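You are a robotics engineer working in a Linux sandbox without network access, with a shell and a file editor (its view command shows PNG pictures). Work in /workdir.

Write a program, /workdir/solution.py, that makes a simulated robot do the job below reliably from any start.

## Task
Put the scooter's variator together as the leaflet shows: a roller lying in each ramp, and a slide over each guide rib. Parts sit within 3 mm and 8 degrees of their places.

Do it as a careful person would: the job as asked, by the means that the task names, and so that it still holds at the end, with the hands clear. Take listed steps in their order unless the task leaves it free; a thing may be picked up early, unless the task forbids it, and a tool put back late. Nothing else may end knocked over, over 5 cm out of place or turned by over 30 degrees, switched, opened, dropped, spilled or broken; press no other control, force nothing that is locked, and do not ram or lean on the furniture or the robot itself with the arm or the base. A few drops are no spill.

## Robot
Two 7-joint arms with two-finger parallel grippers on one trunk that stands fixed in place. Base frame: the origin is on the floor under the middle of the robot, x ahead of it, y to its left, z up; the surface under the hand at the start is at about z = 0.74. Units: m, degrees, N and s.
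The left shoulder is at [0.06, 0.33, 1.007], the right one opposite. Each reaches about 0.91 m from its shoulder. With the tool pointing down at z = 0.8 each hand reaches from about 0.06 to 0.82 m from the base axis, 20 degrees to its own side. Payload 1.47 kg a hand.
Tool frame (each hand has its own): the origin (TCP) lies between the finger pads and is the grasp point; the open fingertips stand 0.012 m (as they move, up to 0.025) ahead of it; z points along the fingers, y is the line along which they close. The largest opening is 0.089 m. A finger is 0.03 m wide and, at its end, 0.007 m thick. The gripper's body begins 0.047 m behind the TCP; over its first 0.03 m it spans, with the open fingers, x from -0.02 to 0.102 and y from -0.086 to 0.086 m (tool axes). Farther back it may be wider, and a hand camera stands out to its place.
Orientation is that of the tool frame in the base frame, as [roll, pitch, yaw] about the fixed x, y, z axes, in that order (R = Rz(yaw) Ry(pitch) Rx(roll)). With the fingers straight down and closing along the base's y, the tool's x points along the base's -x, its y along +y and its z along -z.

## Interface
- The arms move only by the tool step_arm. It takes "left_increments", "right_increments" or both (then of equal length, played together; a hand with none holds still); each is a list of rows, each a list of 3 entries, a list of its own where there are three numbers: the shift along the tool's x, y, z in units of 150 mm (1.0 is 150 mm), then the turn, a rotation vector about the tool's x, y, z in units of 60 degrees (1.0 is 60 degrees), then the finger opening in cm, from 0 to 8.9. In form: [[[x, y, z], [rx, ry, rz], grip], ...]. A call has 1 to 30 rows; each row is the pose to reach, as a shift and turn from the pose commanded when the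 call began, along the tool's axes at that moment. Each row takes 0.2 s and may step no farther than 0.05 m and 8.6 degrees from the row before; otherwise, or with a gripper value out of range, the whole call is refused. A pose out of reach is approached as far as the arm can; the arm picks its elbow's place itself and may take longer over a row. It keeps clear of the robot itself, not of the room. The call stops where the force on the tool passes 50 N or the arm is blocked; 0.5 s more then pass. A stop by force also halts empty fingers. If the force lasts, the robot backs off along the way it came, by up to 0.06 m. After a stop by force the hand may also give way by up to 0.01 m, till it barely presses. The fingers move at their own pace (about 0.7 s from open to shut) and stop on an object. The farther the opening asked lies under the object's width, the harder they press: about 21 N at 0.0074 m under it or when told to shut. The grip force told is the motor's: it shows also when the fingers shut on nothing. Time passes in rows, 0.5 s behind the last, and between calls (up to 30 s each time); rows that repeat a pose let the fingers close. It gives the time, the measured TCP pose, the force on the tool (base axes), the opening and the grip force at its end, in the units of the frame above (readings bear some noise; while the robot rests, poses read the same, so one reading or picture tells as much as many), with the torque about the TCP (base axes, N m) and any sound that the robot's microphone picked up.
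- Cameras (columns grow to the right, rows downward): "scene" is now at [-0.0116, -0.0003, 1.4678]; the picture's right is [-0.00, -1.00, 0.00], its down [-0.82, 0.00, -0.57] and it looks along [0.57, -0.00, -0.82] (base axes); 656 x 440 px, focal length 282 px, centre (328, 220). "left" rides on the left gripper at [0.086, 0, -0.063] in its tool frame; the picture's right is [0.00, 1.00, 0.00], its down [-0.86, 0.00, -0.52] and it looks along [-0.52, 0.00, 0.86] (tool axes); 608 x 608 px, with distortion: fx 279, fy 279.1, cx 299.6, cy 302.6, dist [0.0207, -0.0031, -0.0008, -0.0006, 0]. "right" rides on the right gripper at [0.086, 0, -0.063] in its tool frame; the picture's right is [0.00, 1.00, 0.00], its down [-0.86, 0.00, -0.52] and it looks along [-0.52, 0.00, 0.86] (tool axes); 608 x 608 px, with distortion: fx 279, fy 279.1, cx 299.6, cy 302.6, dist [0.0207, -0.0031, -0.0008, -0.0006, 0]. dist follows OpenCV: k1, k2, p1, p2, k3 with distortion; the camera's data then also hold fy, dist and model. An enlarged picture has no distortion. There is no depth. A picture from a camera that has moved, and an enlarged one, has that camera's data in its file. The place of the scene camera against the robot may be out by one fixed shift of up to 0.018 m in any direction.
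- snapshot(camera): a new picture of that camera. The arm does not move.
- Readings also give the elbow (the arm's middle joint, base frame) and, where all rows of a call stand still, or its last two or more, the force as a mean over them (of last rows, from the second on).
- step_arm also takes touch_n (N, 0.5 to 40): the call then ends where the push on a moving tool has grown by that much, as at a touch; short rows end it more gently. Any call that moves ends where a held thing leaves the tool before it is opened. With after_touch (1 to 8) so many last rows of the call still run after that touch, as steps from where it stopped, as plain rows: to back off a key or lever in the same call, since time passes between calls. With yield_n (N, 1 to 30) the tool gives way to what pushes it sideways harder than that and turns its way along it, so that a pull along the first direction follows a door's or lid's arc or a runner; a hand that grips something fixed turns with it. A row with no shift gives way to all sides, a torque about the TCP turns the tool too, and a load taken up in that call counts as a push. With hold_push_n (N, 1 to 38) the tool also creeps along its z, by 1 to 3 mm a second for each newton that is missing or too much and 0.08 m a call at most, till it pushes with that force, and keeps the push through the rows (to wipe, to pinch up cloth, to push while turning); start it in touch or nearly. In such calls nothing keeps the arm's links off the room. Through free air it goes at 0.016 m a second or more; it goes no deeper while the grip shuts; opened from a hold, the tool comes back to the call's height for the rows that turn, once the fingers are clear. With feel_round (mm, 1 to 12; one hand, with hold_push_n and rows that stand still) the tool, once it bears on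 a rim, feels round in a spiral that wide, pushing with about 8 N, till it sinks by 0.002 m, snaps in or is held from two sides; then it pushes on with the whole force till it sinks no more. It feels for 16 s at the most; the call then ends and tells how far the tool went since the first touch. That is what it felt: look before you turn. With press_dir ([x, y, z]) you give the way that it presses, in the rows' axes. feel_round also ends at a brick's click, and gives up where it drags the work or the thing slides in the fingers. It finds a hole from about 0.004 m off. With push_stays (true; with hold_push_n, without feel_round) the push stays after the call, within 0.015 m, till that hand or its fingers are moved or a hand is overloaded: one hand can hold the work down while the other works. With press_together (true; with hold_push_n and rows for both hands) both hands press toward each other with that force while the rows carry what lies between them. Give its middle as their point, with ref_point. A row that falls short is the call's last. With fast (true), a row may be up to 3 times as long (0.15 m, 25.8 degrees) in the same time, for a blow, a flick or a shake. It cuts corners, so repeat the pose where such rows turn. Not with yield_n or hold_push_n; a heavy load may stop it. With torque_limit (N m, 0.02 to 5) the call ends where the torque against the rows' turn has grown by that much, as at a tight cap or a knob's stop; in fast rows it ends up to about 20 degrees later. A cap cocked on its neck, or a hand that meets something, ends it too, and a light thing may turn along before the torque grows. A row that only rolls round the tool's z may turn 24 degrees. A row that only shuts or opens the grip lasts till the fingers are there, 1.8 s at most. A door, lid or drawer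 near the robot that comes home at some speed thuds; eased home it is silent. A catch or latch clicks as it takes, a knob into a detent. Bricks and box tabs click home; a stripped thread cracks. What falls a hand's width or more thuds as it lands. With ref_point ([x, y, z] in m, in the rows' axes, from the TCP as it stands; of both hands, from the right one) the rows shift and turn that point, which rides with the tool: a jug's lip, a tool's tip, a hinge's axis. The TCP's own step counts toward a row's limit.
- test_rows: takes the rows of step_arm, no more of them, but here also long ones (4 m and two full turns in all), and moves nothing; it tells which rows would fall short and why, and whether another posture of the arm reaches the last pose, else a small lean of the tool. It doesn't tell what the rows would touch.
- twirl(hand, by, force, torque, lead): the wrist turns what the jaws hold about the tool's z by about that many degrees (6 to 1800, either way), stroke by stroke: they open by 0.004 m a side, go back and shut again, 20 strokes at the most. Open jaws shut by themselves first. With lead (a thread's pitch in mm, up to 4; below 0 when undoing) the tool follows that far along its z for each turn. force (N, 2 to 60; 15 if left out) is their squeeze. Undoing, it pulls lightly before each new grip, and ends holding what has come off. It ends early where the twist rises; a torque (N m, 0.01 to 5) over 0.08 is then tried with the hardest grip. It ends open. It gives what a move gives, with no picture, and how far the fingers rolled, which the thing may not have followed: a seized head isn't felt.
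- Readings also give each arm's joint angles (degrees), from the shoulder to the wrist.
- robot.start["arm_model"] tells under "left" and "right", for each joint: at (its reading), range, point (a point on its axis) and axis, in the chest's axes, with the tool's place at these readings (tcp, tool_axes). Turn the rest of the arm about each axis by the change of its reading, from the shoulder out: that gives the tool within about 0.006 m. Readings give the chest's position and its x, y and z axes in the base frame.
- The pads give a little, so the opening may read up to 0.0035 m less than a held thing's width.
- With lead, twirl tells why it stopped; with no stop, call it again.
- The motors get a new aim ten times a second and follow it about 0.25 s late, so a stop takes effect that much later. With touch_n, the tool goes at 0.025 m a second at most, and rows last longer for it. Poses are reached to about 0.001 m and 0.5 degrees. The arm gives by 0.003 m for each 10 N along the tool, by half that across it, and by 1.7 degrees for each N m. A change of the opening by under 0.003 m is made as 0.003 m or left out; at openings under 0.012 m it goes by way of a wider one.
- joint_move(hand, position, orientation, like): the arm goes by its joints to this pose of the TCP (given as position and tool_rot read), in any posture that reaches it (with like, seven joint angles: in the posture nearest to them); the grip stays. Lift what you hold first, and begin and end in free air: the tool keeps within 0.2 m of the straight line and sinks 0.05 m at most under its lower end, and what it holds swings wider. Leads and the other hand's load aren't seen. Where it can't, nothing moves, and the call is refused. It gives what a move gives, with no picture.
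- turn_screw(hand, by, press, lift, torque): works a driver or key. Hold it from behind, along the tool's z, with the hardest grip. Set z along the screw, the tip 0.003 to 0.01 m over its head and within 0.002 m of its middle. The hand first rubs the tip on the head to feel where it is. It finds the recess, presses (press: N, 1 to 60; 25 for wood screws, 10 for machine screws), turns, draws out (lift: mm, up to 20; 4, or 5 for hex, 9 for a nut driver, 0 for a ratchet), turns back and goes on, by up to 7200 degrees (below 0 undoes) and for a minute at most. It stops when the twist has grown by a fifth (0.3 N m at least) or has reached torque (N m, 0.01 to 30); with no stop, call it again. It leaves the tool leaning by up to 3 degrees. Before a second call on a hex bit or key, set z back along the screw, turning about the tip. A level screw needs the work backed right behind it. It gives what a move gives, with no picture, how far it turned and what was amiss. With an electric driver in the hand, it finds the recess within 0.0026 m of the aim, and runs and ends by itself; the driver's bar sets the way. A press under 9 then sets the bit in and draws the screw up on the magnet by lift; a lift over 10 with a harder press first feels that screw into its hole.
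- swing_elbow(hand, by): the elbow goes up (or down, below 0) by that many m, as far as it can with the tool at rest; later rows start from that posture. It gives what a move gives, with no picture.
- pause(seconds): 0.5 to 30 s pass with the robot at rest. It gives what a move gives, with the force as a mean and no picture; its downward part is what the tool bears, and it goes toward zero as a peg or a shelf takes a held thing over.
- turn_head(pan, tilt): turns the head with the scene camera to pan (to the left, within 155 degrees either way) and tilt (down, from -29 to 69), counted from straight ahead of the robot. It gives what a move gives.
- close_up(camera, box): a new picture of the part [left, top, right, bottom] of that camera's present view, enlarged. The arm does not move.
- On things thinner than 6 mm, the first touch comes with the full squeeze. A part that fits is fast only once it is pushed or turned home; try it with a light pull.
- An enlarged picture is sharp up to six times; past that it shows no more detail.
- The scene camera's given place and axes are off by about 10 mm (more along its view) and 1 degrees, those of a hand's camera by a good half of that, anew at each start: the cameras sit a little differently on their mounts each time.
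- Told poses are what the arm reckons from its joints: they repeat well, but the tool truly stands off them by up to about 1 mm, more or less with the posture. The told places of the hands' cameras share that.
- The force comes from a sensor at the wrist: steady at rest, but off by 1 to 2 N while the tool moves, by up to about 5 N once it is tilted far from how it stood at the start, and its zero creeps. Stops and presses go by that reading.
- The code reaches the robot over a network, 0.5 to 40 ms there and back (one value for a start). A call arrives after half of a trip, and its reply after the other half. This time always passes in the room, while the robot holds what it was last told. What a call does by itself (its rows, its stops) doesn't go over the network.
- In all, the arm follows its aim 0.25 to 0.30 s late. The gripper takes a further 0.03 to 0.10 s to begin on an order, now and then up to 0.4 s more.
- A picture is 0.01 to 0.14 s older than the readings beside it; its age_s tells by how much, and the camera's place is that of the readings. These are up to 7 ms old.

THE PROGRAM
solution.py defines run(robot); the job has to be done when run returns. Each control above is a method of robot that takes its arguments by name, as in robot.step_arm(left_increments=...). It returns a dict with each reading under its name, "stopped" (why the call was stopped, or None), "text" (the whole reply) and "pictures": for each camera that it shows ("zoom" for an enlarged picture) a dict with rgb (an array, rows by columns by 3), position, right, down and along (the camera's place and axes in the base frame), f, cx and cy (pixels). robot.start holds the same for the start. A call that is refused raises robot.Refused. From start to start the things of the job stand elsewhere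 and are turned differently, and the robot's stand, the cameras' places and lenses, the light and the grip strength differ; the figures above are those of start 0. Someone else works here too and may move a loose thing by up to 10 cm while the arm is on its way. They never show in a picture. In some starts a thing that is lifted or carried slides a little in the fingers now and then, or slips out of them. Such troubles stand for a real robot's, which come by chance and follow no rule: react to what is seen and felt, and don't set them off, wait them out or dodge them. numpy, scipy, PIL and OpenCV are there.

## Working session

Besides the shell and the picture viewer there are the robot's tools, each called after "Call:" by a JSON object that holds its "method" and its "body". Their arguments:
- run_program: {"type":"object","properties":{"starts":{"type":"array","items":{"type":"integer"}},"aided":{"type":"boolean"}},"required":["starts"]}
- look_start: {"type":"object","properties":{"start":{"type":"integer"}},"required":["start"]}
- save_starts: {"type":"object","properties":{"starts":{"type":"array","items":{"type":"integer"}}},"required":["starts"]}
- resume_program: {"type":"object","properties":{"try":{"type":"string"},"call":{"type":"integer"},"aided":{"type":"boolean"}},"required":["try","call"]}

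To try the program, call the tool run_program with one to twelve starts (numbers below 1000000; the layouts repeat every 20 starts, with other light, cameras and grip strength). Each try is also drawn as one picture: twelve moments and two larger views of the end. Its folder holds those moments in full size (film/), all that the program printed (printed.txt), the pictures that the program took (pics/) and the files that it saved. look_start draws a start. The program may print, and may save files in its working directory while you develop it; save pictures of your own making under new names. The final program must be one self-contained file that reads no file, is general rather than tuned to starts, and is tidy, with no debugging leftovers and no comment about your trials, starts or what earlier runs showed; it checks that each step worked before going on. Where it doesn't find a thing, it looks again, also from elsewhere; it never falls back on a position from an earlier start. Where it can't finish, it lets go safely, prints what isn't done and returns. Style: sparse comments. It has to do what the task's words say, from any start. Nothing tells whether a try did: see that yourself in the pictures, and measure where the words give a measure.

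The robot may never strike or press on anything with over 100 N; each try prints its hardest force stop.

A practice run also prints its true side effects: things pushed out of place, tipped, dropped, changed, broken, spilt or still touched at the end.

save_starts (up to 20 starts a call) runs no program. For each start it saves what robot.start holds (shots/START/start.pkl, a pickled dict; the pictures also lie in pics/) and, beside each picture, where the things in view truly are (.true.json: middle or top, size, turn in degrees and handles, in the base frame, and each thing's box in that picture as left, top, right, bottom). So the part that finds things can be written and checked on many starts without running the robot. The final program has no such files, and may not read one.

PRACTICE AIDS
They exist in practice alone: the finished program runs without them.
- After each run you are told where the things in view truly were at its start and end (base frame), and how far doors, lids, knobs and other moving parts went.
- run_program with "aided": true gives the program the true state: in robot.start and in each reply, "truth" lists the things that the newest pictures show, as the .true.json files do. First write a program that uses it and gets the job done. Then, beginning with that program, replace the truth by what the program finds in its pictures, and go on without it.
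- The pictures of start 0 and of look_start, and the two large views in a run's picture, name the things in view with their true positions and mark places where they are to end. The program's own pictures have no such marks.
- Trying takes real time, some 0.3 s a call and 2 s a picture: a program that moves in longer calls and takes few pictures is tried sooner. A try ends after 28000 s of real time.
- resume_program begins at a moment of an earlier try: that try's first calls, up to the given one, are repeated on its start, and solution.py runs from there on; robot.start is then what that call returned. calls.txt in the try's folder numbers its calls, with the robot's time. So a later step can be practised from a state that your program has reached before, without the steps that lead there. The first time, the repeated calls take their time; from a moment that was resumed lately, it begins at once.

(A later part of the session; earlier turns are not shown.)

```bash
cd /workdir; cat runs/009_start1/log.txt | cut -c1-260 | head -200
```

```text
[10 c6] set_opening 18 gap17.6 F[0.1, 0.0, -0.1] sq0.0
[13 c7] set_opening 70 gap69.6 F[0.1, 0.0, -0.2] sq0.0
[15 c7] calibrate True [ 1.6  3.5 -1.9] [-0.3 -0.5 -0.2]
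[15 c7]   plan look there cost7.0 0.1s left [533.6   0.9 892.4] yaw40 tilt30 roll0
[17 c9] measure_housing [486.1 -35.5 738.9] 30.1 white[179.3 170.  148.2] [215.2 211.9 191.2]
[17 c10]   plan get there cost3.7 0.5s 2 z892
[23 c10] set_opening 18 gap17.6 F[0.1, -0.2, 0.1] sq0.1
[26 c10] set_opening 70 gap69.6 F[0.0, -0.1, 0.0] sq0.1
[28 c11] calibrate True [1.  0.4 9.2] [ 0.  -0.4 -0.5]
[28 c11]   plan look there cost6.7 0.1s right [523.2 -58.2 892.4] yaw-60 tilt30 roll0
[30 c13] measure_housing [487.7 -35.6 739.9] 30.0 white[192.7 170.  142.3] [215.2 211.9 191.2]
[30 c16]   plan get there cost4.7 0.5s 3 z892
[39 c33] survey 
   Leaflet [612.8 -76.9 741.5] up[0.88, -0.0, 0.47] yaw0 s0.86
   Base [486.9 -35.6 739.4] up[0.0, -0.0, 1.0] yaw91 s0.00
   Board [ 445.5 -270.4  739.4] up[0.0, 0.0, 1.0] yaw-79 s0.81
   Board [436.6 164.1 739.4] up[0.0, -0.0, 1.0] yaw90 s0.76
   Plate [ 540.4 -266.   758.7] up[0.0, 0.0, 1.0] yaw42 s0.87
   Roller [615.  204.1 748.4] up[0.0, 1.0, 0.0] yaw19 s0.86
   Slide [ 274.3 -227.3  747.9] up[-0.0, -0.0, 1.0] yaw-15 s0.85
   Sleeve [350.8   5.  758.4] up[-0.0, 0.0, 1.0] yaw-102 s0.85
   Slide [ 479.4 -141.9  747.9] up[0.0, -0.0, 1.0] yaw167 s0.84
   Slide [340.6  56.6 747.9] up[-0.0, -0.0, 1.0] yaw-51 s0.83
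   Roller [342.  120.  756.7] up[0.0, 1.0, -0.0] yaw54 s0.82
   Roller [296.4 208.  748.4] up[0.0, 1.0, -0.0] yaw154 s0.81
   Roller [411.2 325.6 748.4] up[0.0, 1.0, -0.0] yaw4 s0.81
   Roller [317.9 -42.1 748.4] up[0.0, 1.0, 0.0] yaw100 s0.77
   Roller [390.1 -37.3 748.4] up[0.0, 1.0, 0.0] yaw157 s0.75
   Sleeve [ 474.8 -159.2  756.8] up[0.0, 0.94, 0.34] yaw0 s0.53
[39 c33]   plan look there cost6.2 0.0s left [329.8  12.7 875.3] yaw-20 tilt0 roll0
[44 c34]     examine Sleeve [351.    5.8 757.7] up[-0.01, 0.0, 1.0] yaw0 s0.90 c1.0 d [ 0.2  0.8 -0.7] 
[44 c43]   plan take a sleeve cost2.8 8.5s left [351.    5.8 791.7] yaw-20 tilt0 roll0 w24 open36 clr6.0
[46 c43]     pick s0.93 c1.0 d [0.  0.  0.2] [0. 0. 0.]
[48 c43] feel left0.0 err[ 0.2 -0.2 -0.1] F[-0.1, -0.1, -0.1] q[  44.   11.    4.  136.   -1.   33. -151.]
[49 c43] set_opening 16 gap24.0 F[0.3, -0.2, -0.2] sq27.2
[51 c43]     inspect s0.90 c1.0 d [-0.3  0.1  0.5] [ 0.2  0.2 -0. ]
[51 c43] inspect held [ 0.3  0.  33.4]
[51 c43]   plan put a sleeve down cost3.0 0.0s [487.1 -35.6 808.3] yaw-15 tilt-0 roll-0 seatTrue clr3.0
[53 c43]     inspect s0.88 c1.0 d [-0.  0. -0.] [ 0.1  0.1 -0. ]
[53 c43] inspect held [ 0.4  0.  33.4]
[54 c44]     refit_h s0.87  d [-0.1  0.6 -1. ] [0.  0.  0.1]
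[54 c44]   plan put a sleeve down cost1.6 0.0s [487.1 -34.9 807.3] yaw-15 tilt-0 roll-0 seatTrue clr3.0
[56 c44] feel left0.0 err[ 0.1 -0.3  0.2] F[0.1, -0.2, -1.2] q[  40.   29.    0.  106.   -0.   45. -154.]
[57 c44] set_opening 28 gap28.0 F[0.1, -0.2, -0.2] sq0.2
[60 c44]     confirm s0.89 c1.0 d [0.2 0.1 0.1] [-0.6  1.7  0. ]
[60 c44] note Sleeve r0.24 a8.9 z29.31 zaxis-10.1/1.8 yaw-3.0 SEATED
[60 c44]   plan look there cost3.9 0.0s left [274.1 208.  865.3] yaw0 tilt0 roll0
[62 c44]     examine Roller [297.1 209.3 747. ] up[-0.0, 1.0, 0.02] yaw153 s0.90 c1.0 d [ 0.7  1.4 -1.4] 
[62 c48]   plan take a roller cost6.4 3.4s left [297.1 209.3 771.3] yaw-207 tilt-0 roll-0 w14 open26 clr6.0
[64 c48]     pick s0.94 c1.0 d [ 0.  -0.8  0.2] [ 0.  -0.  -0.5]
[66 c48] feel left0.0 err[ 0.3 -0.1 -0.4] F[-0.1, 0.0, -0.2] q[  2. -14.  31. 170.  18.  24. -12.]
[67 c48] set_opening 6 gap14.1 F[0.1, -0.1, -0.2] sq21.5
[69 c48]     inspect s0.82 c1.0 d [-1.1  0.6  0.8] [ 0. -0.  0.]
[69 c48] inspect held [-1.3 -0.  23.5]
[69 c48]   plan put a roller down cost5.8 0.0s [474.5 -13.6 812.9] yaw-240 tilt-0 roll0 seatTrue clr2.1
[71 c48]     inspect s0.90 c1.0 d [ 0.  -0.1  0.2] [ 0. -0.  0.]
[71 c48] inspect held [-1.2 -0.  23.4]
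[72 c49]     refit_h s0.87  d [ 0.6 -0.3 -0.9] [-0.  -0.   0.1]
[72 c49]   plan put a roller down cost3.1 0.0s [475.1 -14.4 813. ] yaw-240 tilt0 roll-0 seatTrue clr2.2
[74 c49] feel left0.0 err[-0.6  0.5 -0. ] F[-0.1, -0.1, -0.3] q[ 10.  28.  32. 111. -20.  46.  -6.]
[75 c49] set_opening 18 gap17.9 F[0.2, 0.0, -0.2] sq0.0
[78 c49]     confirm s0.92 c1.0 d [-0.1 -0.2 -0.1] [ 0.5 -0.8 -0.3]
[78 c49] note Roller r25.85 a90.5 z39.13 zaxis-0.2/89.0 yaw89.8 SEATED
[78 c49]   plan look there cost4.5 0.0s left [359.1 105.7 873.6] yaw-220 tilt0 roll0
[80 c49]     examine Roller [342.5 120.2 756. ] up[-0.0, 1.0, -0.0] yaw54 s0.92 c1.0 d [ 0.5  0.2 -0.7] 
[80 c53]   plan take a roller cost5.4 3.4s left [342.5 120.2 780.4] yaw54 tilt-0 roll0 w14 open26 clr4.1
[82 c53]     pick s0.96 c1.0 d [-0.3  0.3  0.2] [ 0.   0.  -0.2]
[84 c53] feel left0.0 err[0.2 0.3 0. ] F[0.1, -0.1, -0.3] q[ 11.   0.  26. 153.  -0.  26. -90.]
[85 c53] set_opening 6 gap14.1 F[0.1, -0.1, -0.2] sq21.8
[87 c53]     inspect s0.86 c1.0 d [0.1 0.1 0.5] [ 0.  0. -0.]
[87 c53] inspect held [-0.1 -0.  23.9]
[87 c53]   plan put a roller down cost5.2 0.0s [500.4 -13.4 813.1] yaw60 tilt0 roll-0 seatTrue clr1.8
[89 c53]     inspect s0.84 c1.0 d [ 0.1  0.3 -0.3] [-0.  0. -0.]
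[89 c53] inspect held [-0.4 -0.  24.2]
[90 c54]     refit_h s0.87  d [ 0.2  0.1 -0.7] [-0.   0.   0.1]
[90 c54]   plan put a roller down cost3.0 0.0s [499.9 -13.3 813.2] yaw60 tilt0 roll-0 seatTrue clr1.9
[92 c54] feel left0.0 err[0.  0.6 0.3] F[0.1, -0.3, -0.4] q[ 16.  30.  25. 106. -17.  48. -71.]
[93 c54] set_opening 18 gap17.9 F[0.1, -0.5, -0.3] sq0.1
[96 c54]     confirm s0.71 c1.0 d [-0.1  0.   0. ] [-0.2 -0.3 -0.1]
[96 c54] note Roller r25.98 a30.3 z39.20 zaxis-60.1/89.6 yaw29.9 SEATED
[96 c54]   plan look there cost4.5 0.0s left [415.1 303.7 865.3] yaw-260 tilt0 roll0
[98 c55]     examine Roller [411.3 326.2 747. ] up[0.0, 1.0, -0.0] yaw2 s0.91 c1.0 d [ 0.1  0.6 -1.4] 
[98 c56]   plan take a roller cost7.0 1.8s left [411.3 326.2 771.3] yaw-178 tilt0 roll0 w14 open26 clr6.0
[100 c57]     pick s0.94 c1.0 d [0.8 0.2 0.3] [0.  0.  0.1]
[102 c57] feel left0.0 err[0.  0.5 0.1] F[0.2, -0.1, -0.3] q[-19.   2.  19. 153.  -2.  25.   3.]
[103 c57] set_opening 6 gap14.1 F[0.2, -0.2, -0.3] sq20.9
[105 c57]     inspect s0.77 c1.0 d [-1.2 -0.   0.6] [ 0. -0.  0.]
[105 c57] inspect held [-1.2 -0.  23.7]
[105 c57]   plan put a roller down cost6.7 0.0s [462.3 -35.5 813.3] yaw-180 tilt-0 roll0 seatTrue clr2.2
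[107 c57]     inspect s0.80 c1.0 d [-0.1 -0.  -0. ] [ 0. -0.  0.]
[107 c57] inspect held [-1.3 -0.  23.8]
[108 c57]     refit_h s0.87  d [ 1.3  0.1 -0.9] [-0.  -0.1  0.1]
[108 c57]   plan put a roller down cost3.0 0.0s [463.4 -35.5 813.1] yaw-180 tilt0 roll0 seatTrue clr2.1
[110 c57] feel left0.0 err[-0.   0.1  0. ] F[0.5, -0.2, -0.6] q[ 11.  30.  34. 110. -22.  47.  57.]
[111 c57] set_opening 18 gap17.9 F[0.4, -0.2, -0.3] sq0.1
[114 c58]     confirm s0.89 c1.0 d [ 0.3  0.1 -0.1] [-0.4  0.  -0.2]
[114 c58] note Roller r25.74 a149.9 z39.06 zaxis59.6/90.4 yaw149.6 SEATED
[114 c58]   plan look there cost5.4 0.0s left [340.2 -42.1 865.3] yaw-180 tilt0 roll0
[116 c58]     examine Roller [319.  -42.3 747.5] up[0.0, 1.0, -0.0] yaw100 s0.93 c1.0 d [ 1.1 -0.2 -0.9] 
[116 c62]   plan take a roller cost5.0 3.5s left [319.  -42.3 771.9] yaw-260 tilt-0 roll0 w14 open26 clr6.0
[118 c62]     pick s0.97 c1.0 d [-0.6 -0.3  0.1] [ 0.  -0.   0.2]
[120 c62] feel left0.0 err[-0.9  0.7  0.2] F[0.0, 0.2, -0.5] q[  8.  25.  47. 131. -32.  36.  -2.]
[121 c62] set_opening 6 gap14.1 F[0.3, 0.0, -0.1] sq21.1
[123 c62]     inspect s0.81 c1.0 d [ 0.  -0.   0.2] [-0.  0. -0.]
[123 c62] inspect held [ 0.  -0.  24.2]
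[123 c62]   plan put a roller down cost4.8 0.0s [475.1 -58.  813.1] yaw60 tilt-0 roll-0 seatTrue clr1.7
[125 c62]     inspect s0.76 c1.0 d [-0.1 -0.1  0.1] [ 0. -0.  0.]
[125 c62] inspect held [ 0.1 -0.  24. ]
[126 c62]     refit_h s0.81  d [-0.1  0.1 -0.8] [-0.   0.   0.1]
[126 c63]   plan put a roller down cost3.1 0.0s [473.9 -57.9 813.1] yaw60 tilt0 roll0 seatTrue clr1.8
[128 c63] feel left0.0 err[-0.3  0.8  0.1] F[0.6, 1.0, 0.2] q[  1.  41.  50. 102. -37.  55. -53.]
[129 c63] set_opening 18 gap17.9 F[0.8, 0.6, -0.1] sq0.1
[132 c63]     confirm s0.95 c1.0 d [0.3 0.2 0.2] [0.2 0.4 0. ]
[132 c63] note Roller r25.67 a-149.7 z39.42 zaxis120.0/89.6 yaw-150.0 SEATED
[132 c63]   plan look there cost5.8 0.0s left [386.2 -59.3 865.3] yaw80 tilt0 roll0
[134 c63]     examine Roller [390.3 -37.8 747.4] up[0.0, 1.0, 0.0] yaw157 s0.93 c1.0 d [ 0.3 -0.5 -0.9] 
[134 c67]   plan take a roller cost4.6 3.8s left [387.6 -36.7 771.8] yaw-203 tilt-0 roll-0 w14 open22 clr3.8
[136 c67]     pick s0.97 c1.0 d [0.8 0.6 0.2] [ 0.  -0.  -0.2]
[138 c67] feel left0.0 err[-0.7  0.4  0.2] F[0.2, -0.1, -0.5] q[ 13.  27.  35. 123. -25.  38.  43.]
[139 c67] set_opening 6 gap14.1 F[0.1, 0.0, -0.3] sq21.7
[141 c67]     inspect s0.86 c1.0 d [ 0.2 -0.  -0.1] [ 0. -0.  0.]
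[141 c67] inspect held [ 3.2 -0.  24.5]
[141 c67]   plan put a roller down cost4.1 0.0s [509.7 -35.4 813.1] yaw-180 tilt-0 roll0 seatTrue clr1.9
[143 c67]     inspect s0.86 c1.0 d [ 0.3 -0.   0.4] [ 0. -0.  0.]
[143 c67] inspect held [ 3.5 -0.  24.1]
[144 c68]     refit_h s0.85  d [ 1.2  0.1 -0.8] [-0.  -0.1  0. ]
[144 c68]   plan put a roller down cost3.1 0.0s [510.6 -35.5 813.1] yaw-180 tilt0 roll0 seatTrue clr1.8
[146 c68] feel left0.0 err[-0.9  0.5  0.3] F[0.5, 0.3, 0.0] q[ 13.  35.  30. 100. -22.  51.  53.]
[147 c68] set_opening 18 gap17.9 F[0.4, -0.1, -0.4] sq0.0
[150 c68]     confirm s0.92 c1.0 d [-0.2 -0.   0.2] [ 0.  -0.  -1.9]
[150 c68] note Roller r25.79 a-30.0 z39.37 zaxis-122.0/90.1 yaw-32.0 SEATED
[150 c68]   plan look there cost6.5 0.0s left [626.1 223.4 865.3] yaw-120 tilt0 roll0
[152 c68]     examine Roller [615.1 204.8 748. ] up[0.0, 1.0, 0.0] yaw19 s0.91 c1.0 d [ 0.2  0.7 -0.4] 
[152 c71]   plan take a roller cost6.2 2.5s left [615.1 204.8 772.3] yaw-161 tilt0 roll0 w14 open26 clr6.0
[154 c71]     pick s0.96 c1.0 d [-0.2 -0.5  0.1] [0. 0. 0.]
[156 c71] feel left0.0 err[-0.6  0.2  0.5] F[0.3, 0.0, -0.3] q[ -6.  36.  21. 104. -17.  44.  43.]
[157 c71] set_opening 6 gap14.1 F[0.2, -0.1, -0.2] sq21.6
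[159 c71]     inspect s0.79 c1.0 d [-0.5 -0.2 -0.3] [-0. -0. -0.]
[159 c71] inspect held [-0.5 -0.  24.6]
[159 c71]   plan put a roller down cost6.0 0.0s [501.3 -58.5 813.1] yaw-240 tilt0 roll-0 seatTrue clr1.7
[161 c71]     inspect s0.86 c1.0 d [ 0.1 -0.3  0.4] [ 0.  0. -0.]
[161 c71] inspect held [-0.2 -0.  24.3]
[162 c72]     refit_h s0.86  d [ 0.6 -0.3 -1. ] [-0.  -0.   0.1]
[162 c72]   plan put a roller down cost3.1 0.0s [500.6 -58.5 813. ] yaw-240 tilt0 roll-0 seatTrue clr1.7
[164 c72] feel left0.0 err[-0.3  0.2  2.6] F[-0.8, 1.4, 2.9] q[  9.  39.  39.  97. -29.  54.  -1.]
[165 c72] set_opening 18 gap17.9 F[0.2, 0.1, -0.3] sq0.0
[168 c72]     confirm s0.93 c1.0 d [-0.2  0.   0.1] [ 0.3 -0.5 -0.4]
[168 c72] note Roller r25.88 a-90.4 z39.31 zaxis179.5/90.6 yaw-90.5 SEATED
[168 c72]   plan look there cost7.1 0.2s left [480.3 -30.  903.1] yaw-220 tilt15 roll0
[170 c73]     refit_h s0.90  d [ 1.1 -0.6 -0.7] [-0. -0.  0.]
[170 c73]     confirm s0.88 c1.0 d [0. 0. 0.] [-0.5  0.5 -0. ]
[170 c73] note Sleeve r0.06 a19.8 z29.21 zaxis17.9/0.7 yaw-3.0 SEATED
[170 c73]     confirm s0.82 c1.0 d [-0.2 -0.2 -0. ] [ 0.3 -0.5 -0.4]
[170 c73] note Roller r25.93 a90.7 z39.20 zaxis-0.9/89.6 yaw89.1 SEATED
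[170 c73]     confirm s0.82 c1.0 d [-0.  -0.2 -0. ] [ 0.1  0.2 -1. ]
[170 c73] note Roller r25.82 a29.9 z39.16 zaxis-61.0/90.3 yaw29.0 SEATED
[170 c73]     confirm s0.75 c1.0 d [0.1 0.2 0. ] [0.  0.  1.2]
[170 c74] note Roller r25.90 a149.5 z39.21 zaxis61.2/90.0 yaw151.2 SEATED
[170 c74]     confirm s0.83 c1.0 d [ 0.1  0.2 -0. ] [0.1 0.2 0.2]
[170 c74] note Roller r25.74 a-150.0 z39.19 zaxis119.8/89.8 yaw-150.2 SEATED
[170 c74]     confirm s0.81 c1.0 d [-0.2 -0.   0. ] [ 0.2 -0.  -1.9]
[170 c74] note Roller r25.85 a-30.0 z39.22 zaxis-122.2/90.2 yaw-32.2 SEATED
[170 c74]     confirm s0.85 c1.0 d [-0. -0.  0.] [ 0.2 -0.4  0.1]
[170 c74] note Roller r26.01 a-90.1 z39.22 zaxis-179.9/90.4 yaw-89.9 SEATED
[170 c74]   plan look there cost6.6 0.0s right [ 523.3 -251.7  875.6] yaw-40 tilt0 roll0
[172 c75]   plan get there cost5.7 0.9s 3 z1062
[174 c76]     examine Plate [ 539.1 -265.9  759.9] up[0.0, -0.0, 1.0] yaw-78 s0.93 c1.0 d [-1.3  0.1  1.1] 
[174 c79]   plan take a ramp plate cost2.5 2.7s right [ 539.1 -265.9  788.7] yaw-63 tilt0 roll0 w28 open40 clr4.9
[176 c79]     pick s0.90 c1.0 d [ 0.2  0.3 -0.2] [0.  0.1 0. ]
[178 c79] feel left0.0 err[ 0.3  1.3 -0. ] F[0.2, 0.1, 0.2] q[ 136.  -31. -126.  123.  -37.   44.  -84.]
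[179 c79] set_opening 20 gap27.5 F[0.1, 0.1, 0.1] sq28.2
[181 c80]     inspect s0.88 c1.0 d [ 0.3 -0.8 -0. ] [-0.2  0.4 -0.3]
[181 c80] inspect held [-0.9 -0.1 28.8]
[181 c80]   plan put a ramp plate down cost2.4 0.0s [487.7 -35.4 818.5] yaw-75 tilt0 roll0 seatTrue clr6.9
[183 c80]     inspect s0.84 c1.0 d [0. 0. 0.] [ 0. -0.  0.]
[183 c80] inspect held [-0.9 -0.1 28.8]
[184 c80]     refit_h s0.81  d [ 0.5  0.3 -0.1] [ 0.   0.  -0.2]
[184 c80]   plan put a ramp plate down cost0.1 0.0s [487.1 -34.4 819.1] yaw-75 tilt0 roll0 seatTrue clr6.9
[186 c80] feel left0.0 err[-0.4  0.1  0.3] F[0.3, -0.1, -0.2] q[ 163.  -34. -123.  115.  -38.   51.  -45.]
[187 c80] set_opening 32 gap32.0 F[0.1, -0.1, 0.1] sq0.0
[190 c80]     confirm s0.84 c1.0 d [-0.1 -0.3  0.4] [-0.1  0.1 -0. ]
[190 c80] note Plate r0.30 a-148.1 z51.44 zaxis25.4/0.1 yaw-0.0 SEATED
[190 c80]   plan look there cost3.7 0.0s right [ 278.1 -205.3  864.8] yaw-100 tilt0 roll0
[192 c81]     examine Slide [ 274.9 -227.   748.7] up[-0.0, 0.0, 1.0] yaw-15 s0.92 c1.0 d [0.6 0.3 0.8] 
[192 c82]   plan take a slide cost4.1 0.6s right [ 280.  -228.4  774.8] yaw-15 tilt15 roll0 w17.7 open29.7 clr6.0
[194 c82]     pick s0.99 c1.0 d [-0.6 -1.  -0.2] [-0.  0. -0.]
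[196 c82] feel left0.0 err[-0.1  0.4 -0.2] F[-0.9, -0.6, -0.5] q[  92.  -54.  -87.  160.  -56.   61. -105.]
[197 c82] set_opening 9.7 gap17.6 F[-0.9, -0.5, -0.5] sq20.5
[199 c82]     inspect s0.84 c0.8 d [ 0.6 -0.2 -0.8] [ 0.1  0.2 -0. ]
[199 c82] inspect held [-2.4 -0.  27.2]
[199 c82]   plan put a slide down cost3.0 0.0s [487.4 -80.  819.7] yaw-90 tilt15 roll-0 seatTrue clr3.5
[201 c82]     inspect s0.81 c1.0 d [0.  0.1 0.1] [0.1 0.  0. ]
[201 c82] inspect held [-2.3 -0.  27.1]
[202 c83]     refit_h s0.85  d [ 0.6  0.5 -0.4] [ 0.1  0.  -0.1]
[202 c83]   plan put a slide down cost0.5 0.0s [487.5 -80.  819.3] yaw-90 tilt15 roll-0 seatTrue clr3.4
[204 c83] feel left0.0 err[-0.1  0.4 -0.1] F[-0.5, -0.1, 1.1] q[ 140.  -36. -112.  127.  -34.   36.  -41.]
[205 c83] set_opening 21.7 gap21.6 F[-0.6, -0.1, 0.4] sq0.1
[208 c83]     confirm s0.87 c1.0 d [ 0.  -0.2  0.2] [ 0.7 -0.  -0.1]
[208 c83] note Slide r40.39 a-120.0 z53.77 zaxis-120.3/0.7 yaw-120.1 SEATED
[208 c83]   plan look there cost5.5 0.0s right [ 490.5 -122.6  864.8] yaw-120 tilt0 roll0
```

```bash
cd /workdir/dev; cat mk.sh; cat a_base.py b_shapes.py
```

```text
#!/bin/bash
cd /workdir/dev; cat a_base.py b_shapes.py c_vision.py d_arm.py e_plan.py f_task.py "$@" > /workdir/solution.py; python3 -c "exec(open('/workdir/solution.py').read())" && wc -l /workdir/solution.py
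import heapq
from collections import namedtuple
from functools import lru_cache, reduce

import cv2
import numpy as np
from scipy import ndimage
from scipy.spatial.transform import Rotation

# Lengths are in mm and angles in degrees.
EX, EY, EZ = np.eye(3)
DOWN = np.diag([-1.0, 1.0, -1.0])
NEVER = float("inf")


class Trouble(Exception):
    pass


def vec(*values):
    return np.array(values, float)


def norm(v):
    return np.linalg.norm(v, axis=-1)


def unit(v):
    return v / np.maximum(norm(v), 1e-12)[..., None]


def wrap(angle, period=360):
    return (angle + period / 2) % period - period / 2


def heading(v):
    return np.degrees(np.arctan2(v[1], v[0]))


def angle_between(a, b):
    return np.degrees(np.arccos(np.clip(unit(a) @ unit(b), -1, 1)))


def turn(rotvec):
    return cv2.Rodrigues(np.radians(np.asarray(rotvec, float)))[0]


def turn_of(R):
    return Rotation.from_matrix(R).as_rotvec(degrees=True)


def swing(a, b):
    """The rotation vector of the shortest turn from direction a to direction b."""
    return unit(np.cross(a, b) + 1e-9 * EX) * angle_between(a, b)


def hand_axes(yaw, tilt=0.0):
    """Fingers down, turned by yaw; a positive tilt raises the camera's side."""
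    return turn(EZ * yaw) @ DOWN @ turn(EY * tilt)


class Pose:
    def __init__(self, R=None, p=(0, 0, 0)):
        self.R = np.eye(3) if R is None else R
        self.p = np.array(p, float)

    def __matmul__(self, other):
        return Pose(self.R @ other.R, self.R @ other.p + self.p)

    def __call__(self, points):
        return points @ self.R.T + self.p

    def local(self, points):
        return (points - self.p) @ self.R

    def inverse(self):
        return Pose(self.R.T, -self.p @ self.R)

    def shifted(self, by):
        return Pose(self.R, self.p + by)

    def near(self, other, distance, angle):
        return norm(other.p - self.p) < distance and norm(turn_of(other.R @ self.R.T)) < angle

    def toward(self, other, share):
        return Pose(turn(share * turn_of(other.R @ self.R.T)) @ self.R, self.p + share * (other.p - self.p))


MOUNT = Pose(np.array([[0, 1, 0], [-0.85585, 0, -0.51723], [-0.51723, 0, 0.85585]]).T, (86.3, 0, -62.85))


def fingertip(gap):
    """How far the fingertips stand ahead of the TCP at an opening."""
    return np.sqrt(55.5 ** 2 - (gap / 2 - 9) ** 2) - 30.47


def outline(corners, spacing):
    """Points along a line through corners; each row of edges holds a point and its direction."""
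    edges = []
    for a, b in zip(np.array(corners, float), np.array(corners[1:], float)):
        count = max(1, round(norm(b - a) / spacing))
        edges += [np.r_[a + (k + 0.5) / count * (b - a), unit(b - a)] for k in range(count)]
    return np.array(edges)


def rectangle(x, y, half_x, half_y, z, spacing):
    signs = [(1, 1), (-1, 1), (-1, -1), (1, -1), (1, 1)]
    return outline([(x + i * half_x, y + j * half_y, z) for i, j in signs], spacing)


def circle(radius, z, spacing, start=0, end=360):
    count = max(6, round(np.radians(end - start) * radius / spacing))
    a = np.radians(start + (np.arange(count) + 0.5) / count * (end - start))
    return np.c_[radius * np.cos(a), radius * np.sin(a), z + 0 * a, -np.sin(a), np.cos(a), 0 * a]


def mirrored(*edges):
    edges = np.vstack(edges)
    return np.r_[edges, edges * [1, -1, 1, 1, -1, 1]]


def placed(edges, pose):
    return np.c_[pose(edges[:, :3]), edges[:, 3:] @ pose.R.T]


def repeated(edges, angles):
    return np.vstack([placed(edges, Pose(turn(EZ * a))) for a in angles])


def spun(leans, step, period=360):
    return [turn(EZ * yaw) @ turn(lean) for lean in leans for yaw in range(0, period, step)]


def inside(*distances):
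    """The signed distance to what lies inside several faces that stand square to each other."""
    return np.sqrt(sum(np.maximum(d, 0) ** 2 for d in distances)) + np.minimum(reduce(np.maximum, distances), 0)


def either(*distances):
    return reduce(np.minimum, distances)


def between(value, low, high):
    return np.maximum(low - value, value - high)


def sector(x, y, count, first=0):
    """Coordinates along and beside the nearest of count spokes."""
    a = np.radians(wrap(np.degrees(np.arctan2(y, x)) - first, 360 / count))
    r = np.hypot(x, y)
    return r * np.cos(a), abs(r * np.sin(a))


class Shape:
    """A body's sharp edges, its barrels round z (radius, from, to) and the signed distance to it."""
    barrels = ()
    grain = 0.6
    fill = 0.55

    def __init__(self, *edges):
        self.edges = np.vstack(edges)
        self.radius = norm(self.edges[:, :3]).max()

    def edges_from(self, eye):
        edges = [self.edges]
        for radius, low, high in self.barrels:
            aside = np.degrees(np.arccos(radius / max(radius, norm(eye[:2]))))
            side = outline([(radius, 0, low), (radius, 0, high)], 2 * self.grain)
            edges.append(repeated(side, heading(eye) + vec(aside, -aside)))
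        return np.vstack(edges)


class Base(Shape):
    grain = 1.5

    def __init__(self):
        half = np.r_[rectangle(64, 0, 12, 9, 30, 5), mirrored(circle(6.2, 13, 4) + [73, 63, 0, 0, 0, 0])]
        super().__init__(rectangle(0, 0, 85, 75, 8, 4), repeated(half, (0, 180)))

    def distance(self, x, y, z):
        x, y = abs(x), abs(y)
        return either(inside(x - 85, y - 75, z - 8), inside(np.hypot(x - 73, y - 63) - 6.5, z - 13),
                      inside(between(x, 52, 76), y - 9, z - 30), inside(np.hypot(x - 65, y) - 6, z - 34))


class Housing(Shape):
    grain = 0.9
    barrels = [(7, 46, 68)]
    ribs = (0, 120, 240)
    ramps = (30, 90, 150, 210, 270, 330)
    turns = spun([0 * EZ], 4, 120)

    def __init__(self):
        wall = mirrored(outline([(20, 8.65, 41), (46, 8.65, 41)], 4), outline([(20, 9.9, 41), (46, 9.9, 41)], 4))
        rib = mirrored(outline([(39, 2.07, 42), (39, 2.07, 58), (50.5, 2.07, 58), (50.5, 2.07, 46)], 2),
                       outline([(39, 0.86, 61), (50.5, 0.86, 61)], 2))
        super().__init__(circle(50.5, 46, 3), circle(47.5, 46, 3), circle(56, 24, 4), circle(50.5, 30, 6),
                         circle(13, 42, 3), circle(15.3, 42, 3), circle(5.5, 71, 2),
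                         repeated(wall, self.ramps), repeated(rib, self.ribs))

    def distance(self, x, y, z):
        r = np.hypot(x, y)
        out, beside = sector(x, y, 6, 30)
        rib_out, rib_beside = sector(x, y, 3)
        return either(np.maximum(inside(between(r, 12, 56), z - 30), 0.74 * (r - 56) + 0.68 * (z - 24)),
                      inside(between(r, 47.5, 50.5), z - 46), inside(between(r, 12.05, 16), z - 42),
                      np.maximum(inside(r - 7, z - 71), 0.7 * (r + z - 76.5)),
                      inside(between(r, 16, 48), between(beside, 8.65, 9.9), z - 41),
                      inside(between(r, 16, 48), beside - 9, 0.85 * (z - 30) - 0.53 * (out - 29.5)),
                      inside(between(rib_out, 39, 50.5), rib_beside - np.clip(25.3 - 0.4 * z, 0.9, 2.07), z - 61))


class Board(Shape):
    grain = 2.5

    def __init__(self, half_x, half_y, strips):
        self.blocks = [(0, 0, half_x, half_y, 9)] + strips
        super().__init__(*[rectangle(*block, 6) for block in self.blocks])

    def distance(self, x, y, z):
        return either(*[inside(abs(x - bx) - hx, abs(y - by) - hy, z - top) for bx, by, hx, hy, top in self.blocks])


class Leaflet(Shape):
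    """An A3 sheet that leans back; x runs up from its lower edge."""
    grain = 5.0
    turns = [turn(EZ * yaw) @ turn(-61 * EY) for yaw in range(-20, 21, 2)]

    def __init__(self):
        super().__init__(rectangle(148.5, 0, 148.5, 210, 0, 12))

    def distance(self, x, y, z):
        return inside(between(x, 0, 297), abs(y) - 210, between(z, -100, 0))


class Fingers(Shape):
    def __init__(self, gap):
        self.half, self.tip = gap / 2, fingertip(gap)
        lines = [[(16.2, 6.97, -4.8), (16.2, 6.97, -20)], [(16.2, 2.5, -1.83), (16.2, 6.5, -1.83)],
                 [(-12, 0, -1), (12, 0, -1)], [(-13.98, 0, -6), (-13.98, 0, -38)],
                 [(9.79, 9.5, -12.42), (9.79, 12.5, -12.42)], [(8.6, 13.7, -14), (8.6, 13.7, -34)]]
        edges = [outline(line, norm(np.subtract(*line)) / 10) for line in lines]
        super().__init__(mirrored(np.vstack(edges) + [0, self.half, self.tip, 0, 0, 0]))
        self.radius += 10

    def distance(self, x, y, z):
        x, y, z = abs(x), abs(y) - self.half, z - self.tip
        return either(inside(x - 13.9, between(y, 0, 6.9), between(z, -45, -1)),
                      inside(x - 8, between(y, 6, 12.9), between(z, -60, -12)))


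def flat_grips(axis, width, corners, seats):
    """The two grips along an axis, on faces that span these corners."""
    patch = outline(corners + corners[:1], 2)[:, :3]
    return [Grip(side * axis, width, patch, seats) for side in (1, -1)]


def round_grips(width, low, high, seats):
    return [Grip(axis, width, np.linspace(low * EZ, high * EZ, 19), seats) for axis in AROUND]


# A part lists its grips, the turns that leave it the same, and its rests: which of its directions may point up on
# the table, with the number of quarter turns from there to the way it goes in.
Grip = namedtuple("Grip", "axis width patch seats")
AROUND = [R[:, 0] for R in spun([0 * EZ], 15)]
ROUND = spun([0 * EX, 180 * EX], 15)


class Sleeve(Shape):
    name = "sleeve"
    fill = 0.1
    barrels = [(12, -17, 17)]
    turns = [np.eye(3)] + spun([EX * 90], 10, 180) + spun([EX * 22], 45) + spun([EX * 45, EX * 70], 20)
    grips, bite = round_grips(24, -18, 18, True), 8
    symmetries = ROUND
    rests = [(EZ, 0), (-EZ, 0)] + [(up, 1) for up in AROUND]
    seats = [Pose(None, (0, 0, 29.2))]
    lowest_tip, hover = 44, 97

    def __init__(self):
        super().__init__(*[circle(r, side * z, 2) for side in (1, -1) for r, z in ((12, 18), (7.3, 18), (11, 19), (8.3, 19))])

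    def coloured(self, light, green, blue):
        return (light > 0.3) & (abs(green) < 0.06) & (blue > -0.12)

    def distance(self, x, y, z):
        wall, end = between(np.hypot(x, y), 7.3, 12), abs(z) - 19
        return np.maximum(inside(wall, end), 0.7 * (wall + end + 1))


class Roller(Shape):
    name = "roller"
    grain = 0.5
    barrels = [(9, -5.5, 5.5)]
    turns = Sleeve.turns
    grips, bite = flat_grips(EZ, 14, list(circle(7.5, 0, 3)[:, :3]), True) + round_grips(18, -6, 6, False), 7
    symmetries = ROUND
    rests = [(EZ, 1), (-EZ, 1)] + [(up, 0) for up in AROUND]
    seats = [Pose(turn(EZ * a)) @ Pose(turn(EX * 90), (26, 0, 39.2)) for a in Housing.ramps]
    lowest_tip, hover = 49.5, 60

    def __init__(self):
        super().__init__(*[circle(r, side * z, 1.5) for side in (1, -1) for r, z in ((9, 6), (8, 7), (6, 7), (2.4, 7))])

    def coloured(self, light, green, blue):
        return (green > 0.36) & (green + 0.6 * blue > 0.15)

    def distance(self, x, y, z):
        wall, end = np.hypot(x, y) - 9, abs(z) - 7
        return np.maximum(inside(wall, end), 0.7 * (wall + end + 1))


class Plate(Shape):
    name = "ramp plate"
    grain = 1.2
    barrels = [(14, 1, 10)]
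    turns = spun([0 * EX], 6, 120) + [R @ turn(EZ * a) for R in spun([EX * 12], 60) for a in range(0, 120, 6)]
    grips, bite = round_grips(28, 3, 10, True), 5
    symmetries = spun([0 * EZ], 120)
    rests = [(EZ, 0)]
    seats = [Pose(None, (0, 0, 51))]
    lowest_tip, hover = 50, 80

    def __init__(self):
        rims = [np.r_[circle(46, z, 3, 9, 111), mirrored(outline([(33.5, 0, z), (33.5, 6.75, z), (45.5, 6.75, z)], 1.5))]
                for z in (0, -3)]
        super().__init__(repeated(np.vstack(rims), Housing.ribs), circle(13.1, 11, 3), circle(14, 10, 3),
                         circle(8.1, 11, 3), circle(7.25, 10, 3), circle(14, 0, 3))

    def coloured(self, light, green, blue):
        return (between(green, 0.05, 0.3) < 0) & (blue < -0.4)

    def distance(self, x, y, z):
        r = np.hypot(x, y)
        out, beside = sector(x, y, 3)
        disc = np.maximum(between(r, 7.25, 46), -inside(33.5 - out, beside - 6.75))
        wall = between(r, 7.25, 14)
        return either(inside(disc, between(z, -3, 0)), np.maximum(inside(wall, between(z, -3, 11)), 0.7 * (wall + z - 10)))


class Slide(Shape):
    """The slot opens toward x; the tapered stem points to -z."""
    name = "slide"
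    turns = spun([EY * a for a in (0, 90, 180, 270)] + [EX * 90, EX * 270], 12)
    grips = (flat_grips(EY, 17.7, [(-6.2, 0, -2.6), (4.5, 0, -2.6), (4.5, 0, 8.5), (-6.2, 0, 8.5)], True)
             + flat_grips(EX, 12.5, [(0, -6.5, -5.4), (0, 6.5, -5.4), (0, 6.5, 8.5), (0, -6.5, 8.5)], False)
             + flat_grips(EZ, 17, [(-4.5, -4.8, 0), (6.2, -4.8, 0), (6.2, 4.8, 0), (-4.5, 4.8, 0)], False))
    bite = 6.5
    symmetries = [np.eye(3)]
    rests = [(EZ, 0), (EX, 1), (-EX, 1), (EY, 1), (-EY, 1), (-EZ, 2)]
    seats = [Pose(turn(EZ * a)) @ Pose(None, (40.15, 0, 53.6)) for a in Housing.ribs]
    lowest_tip, hover = 52.5, 75

    def __init__(self):
        back, front, top, neck, taper = -6.25, 6.25, 8.5, -2.6, -5.4
        lines = [[(back, 0, top), (back, 8.84, top), (4.55, 8.84, top), (4.55, 6.56, top), (front, 6.56, top),
                  (front, 2.23, top), (-1.45, 2.23, top), (-1.45, 0, top)],
                 [(back, 8.84, top), (back, 8.84, neck), (4.55, 8.84, neck), (4.55, 8.84, top)],
                 [(back, 8.84, neck), (back, 6.56, neck), (back, 6.56, taper), (-4.55, 4.86, -top), (-4.55, 0, -top)],
                 [(-4.55, 4.86, -top), (front, 4.86, -top), (front, 6.56, taper), (front, 6.56, top)],
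                 [(front, 4.86, -top), (front, 3.43, -top), (front, 2.23, taper), (front, 2.23, top)],
                 [(back, 0, taper), (back, 6.56, taper), (front, 6.56, taper)],
                 [(4.55, 8.84, neck), (4.55, 6.56, neck)]]
        super().__init__(mirrored(*[outline(line, 1.3) for line in lines]))

    def coloured(self, light, green, blue):
        return (light > 0.5) & (abs(green) < 0.06) & (blue > -0.16)

    def distance(self, x, y, z):
        y, taper = abs(y), np.maximum(-5.4 - z, 0) / 3.1
        stem = inside(between(x, 1.7 * taper - 6.25, 6.25), y - 6.56 + 1.7 * taper, abs(z) - 8.5)
        head = inside(between(x, -6.25, 4.55), y - 8.84, between(z, -2.6, 8.5))
        return np.maximum(either(stem, head), -inside(-1.45 - x, y - 2.23 - 1.2 * taper))


BASE, HOUSING, LEAFLET = Base(), Housing(), Leaflet()
ORDER = SLEEVE, ROLLER, PLATE, SLIDE = Sleeve(), Roller(), Plate(), Slide()
BOARDS = [Board(75, 100, [(x + dx, y, 2, 10, 12) for x in (-35, 35) for dx in (-8.75, 8.75) for y in (-65, 0, 65)]),
          Board(80, 120, [(x, 62.5, 4, 35, 17) for x in (-22, 22)])]


class Thing:
    def __init__(self, shape, pose, score=0.0):
        self.shape, self.pose, self.score = shape, pose, score

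    def distance(self, points):
        return self.shape.distance(*np.moveaxis(self.pose.local(points), -1, 0))

    def levelled(self):
        """The part set square where it nearly rests on a face; a round one gets a level x axis."""
        R = self.pose.R
        if self.shape.symmetries is ROUND:
            R = turn(EZ * (heading(R[:, 2]) + 90)) @ turn(EX * angle_between(R[:, 2], EZ))
        lean = min((swing(R @ up, EZ) for up, _ in self.shape.rests), key=norm)
        return Thing(self.shape, Pose(turn(lean) @ R if norm(lean) < 4 else R, self.pose.p), self.score)

    def sits_at(self, pose, distance, angle):
        return any(self.pose.near(pose @ Pose(R), distance, angle + 7.5 * (self.shape.symmetries is ROUND))
                   and angle_between(self.pose.R[:, 2], pose.R @ R[:, 2]) < angle for R in self.shape.symmetries)

    def hides(self, points, eye, margin=-0.06):
        rays = unit(eye - points)
        hidden = np.zeros(len(points), bool)
        depth = np.full(len(points), 0.4)
        live = np.flatnonzero(norm(np.cross(self.pose.p - points, rays)) < self.shape.radius + 2)
        limit = ((self.pose.p - points) * rays).sum(1) + self.shape.radius
        while len(live):
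            gap = self.distance(points[live] + depth[live, None] * rays[live])
            hidden[live] = gap < margin
            depth[live] += np.maximum(gap, 0.5 + 0.05 * depth[live])
            live = live[~hidden[live] & (depth[live] < limit[live])]
        return hidden

    def edges_from(self, eye, others=()):
        edges = placed(self.shape.edges_from(self.pose.local(eye)), self.pose)
        edges = edges[norm(np.cross(edges[:, 3:], unit(eye - edges[:, :3]))) > 0.25]
        edges = edges[~self.hides(edges[:, :3], eye)]
        for other in others:
            edges = edges[~other.hides(edges[:, :3], eye)]
        return edges
```

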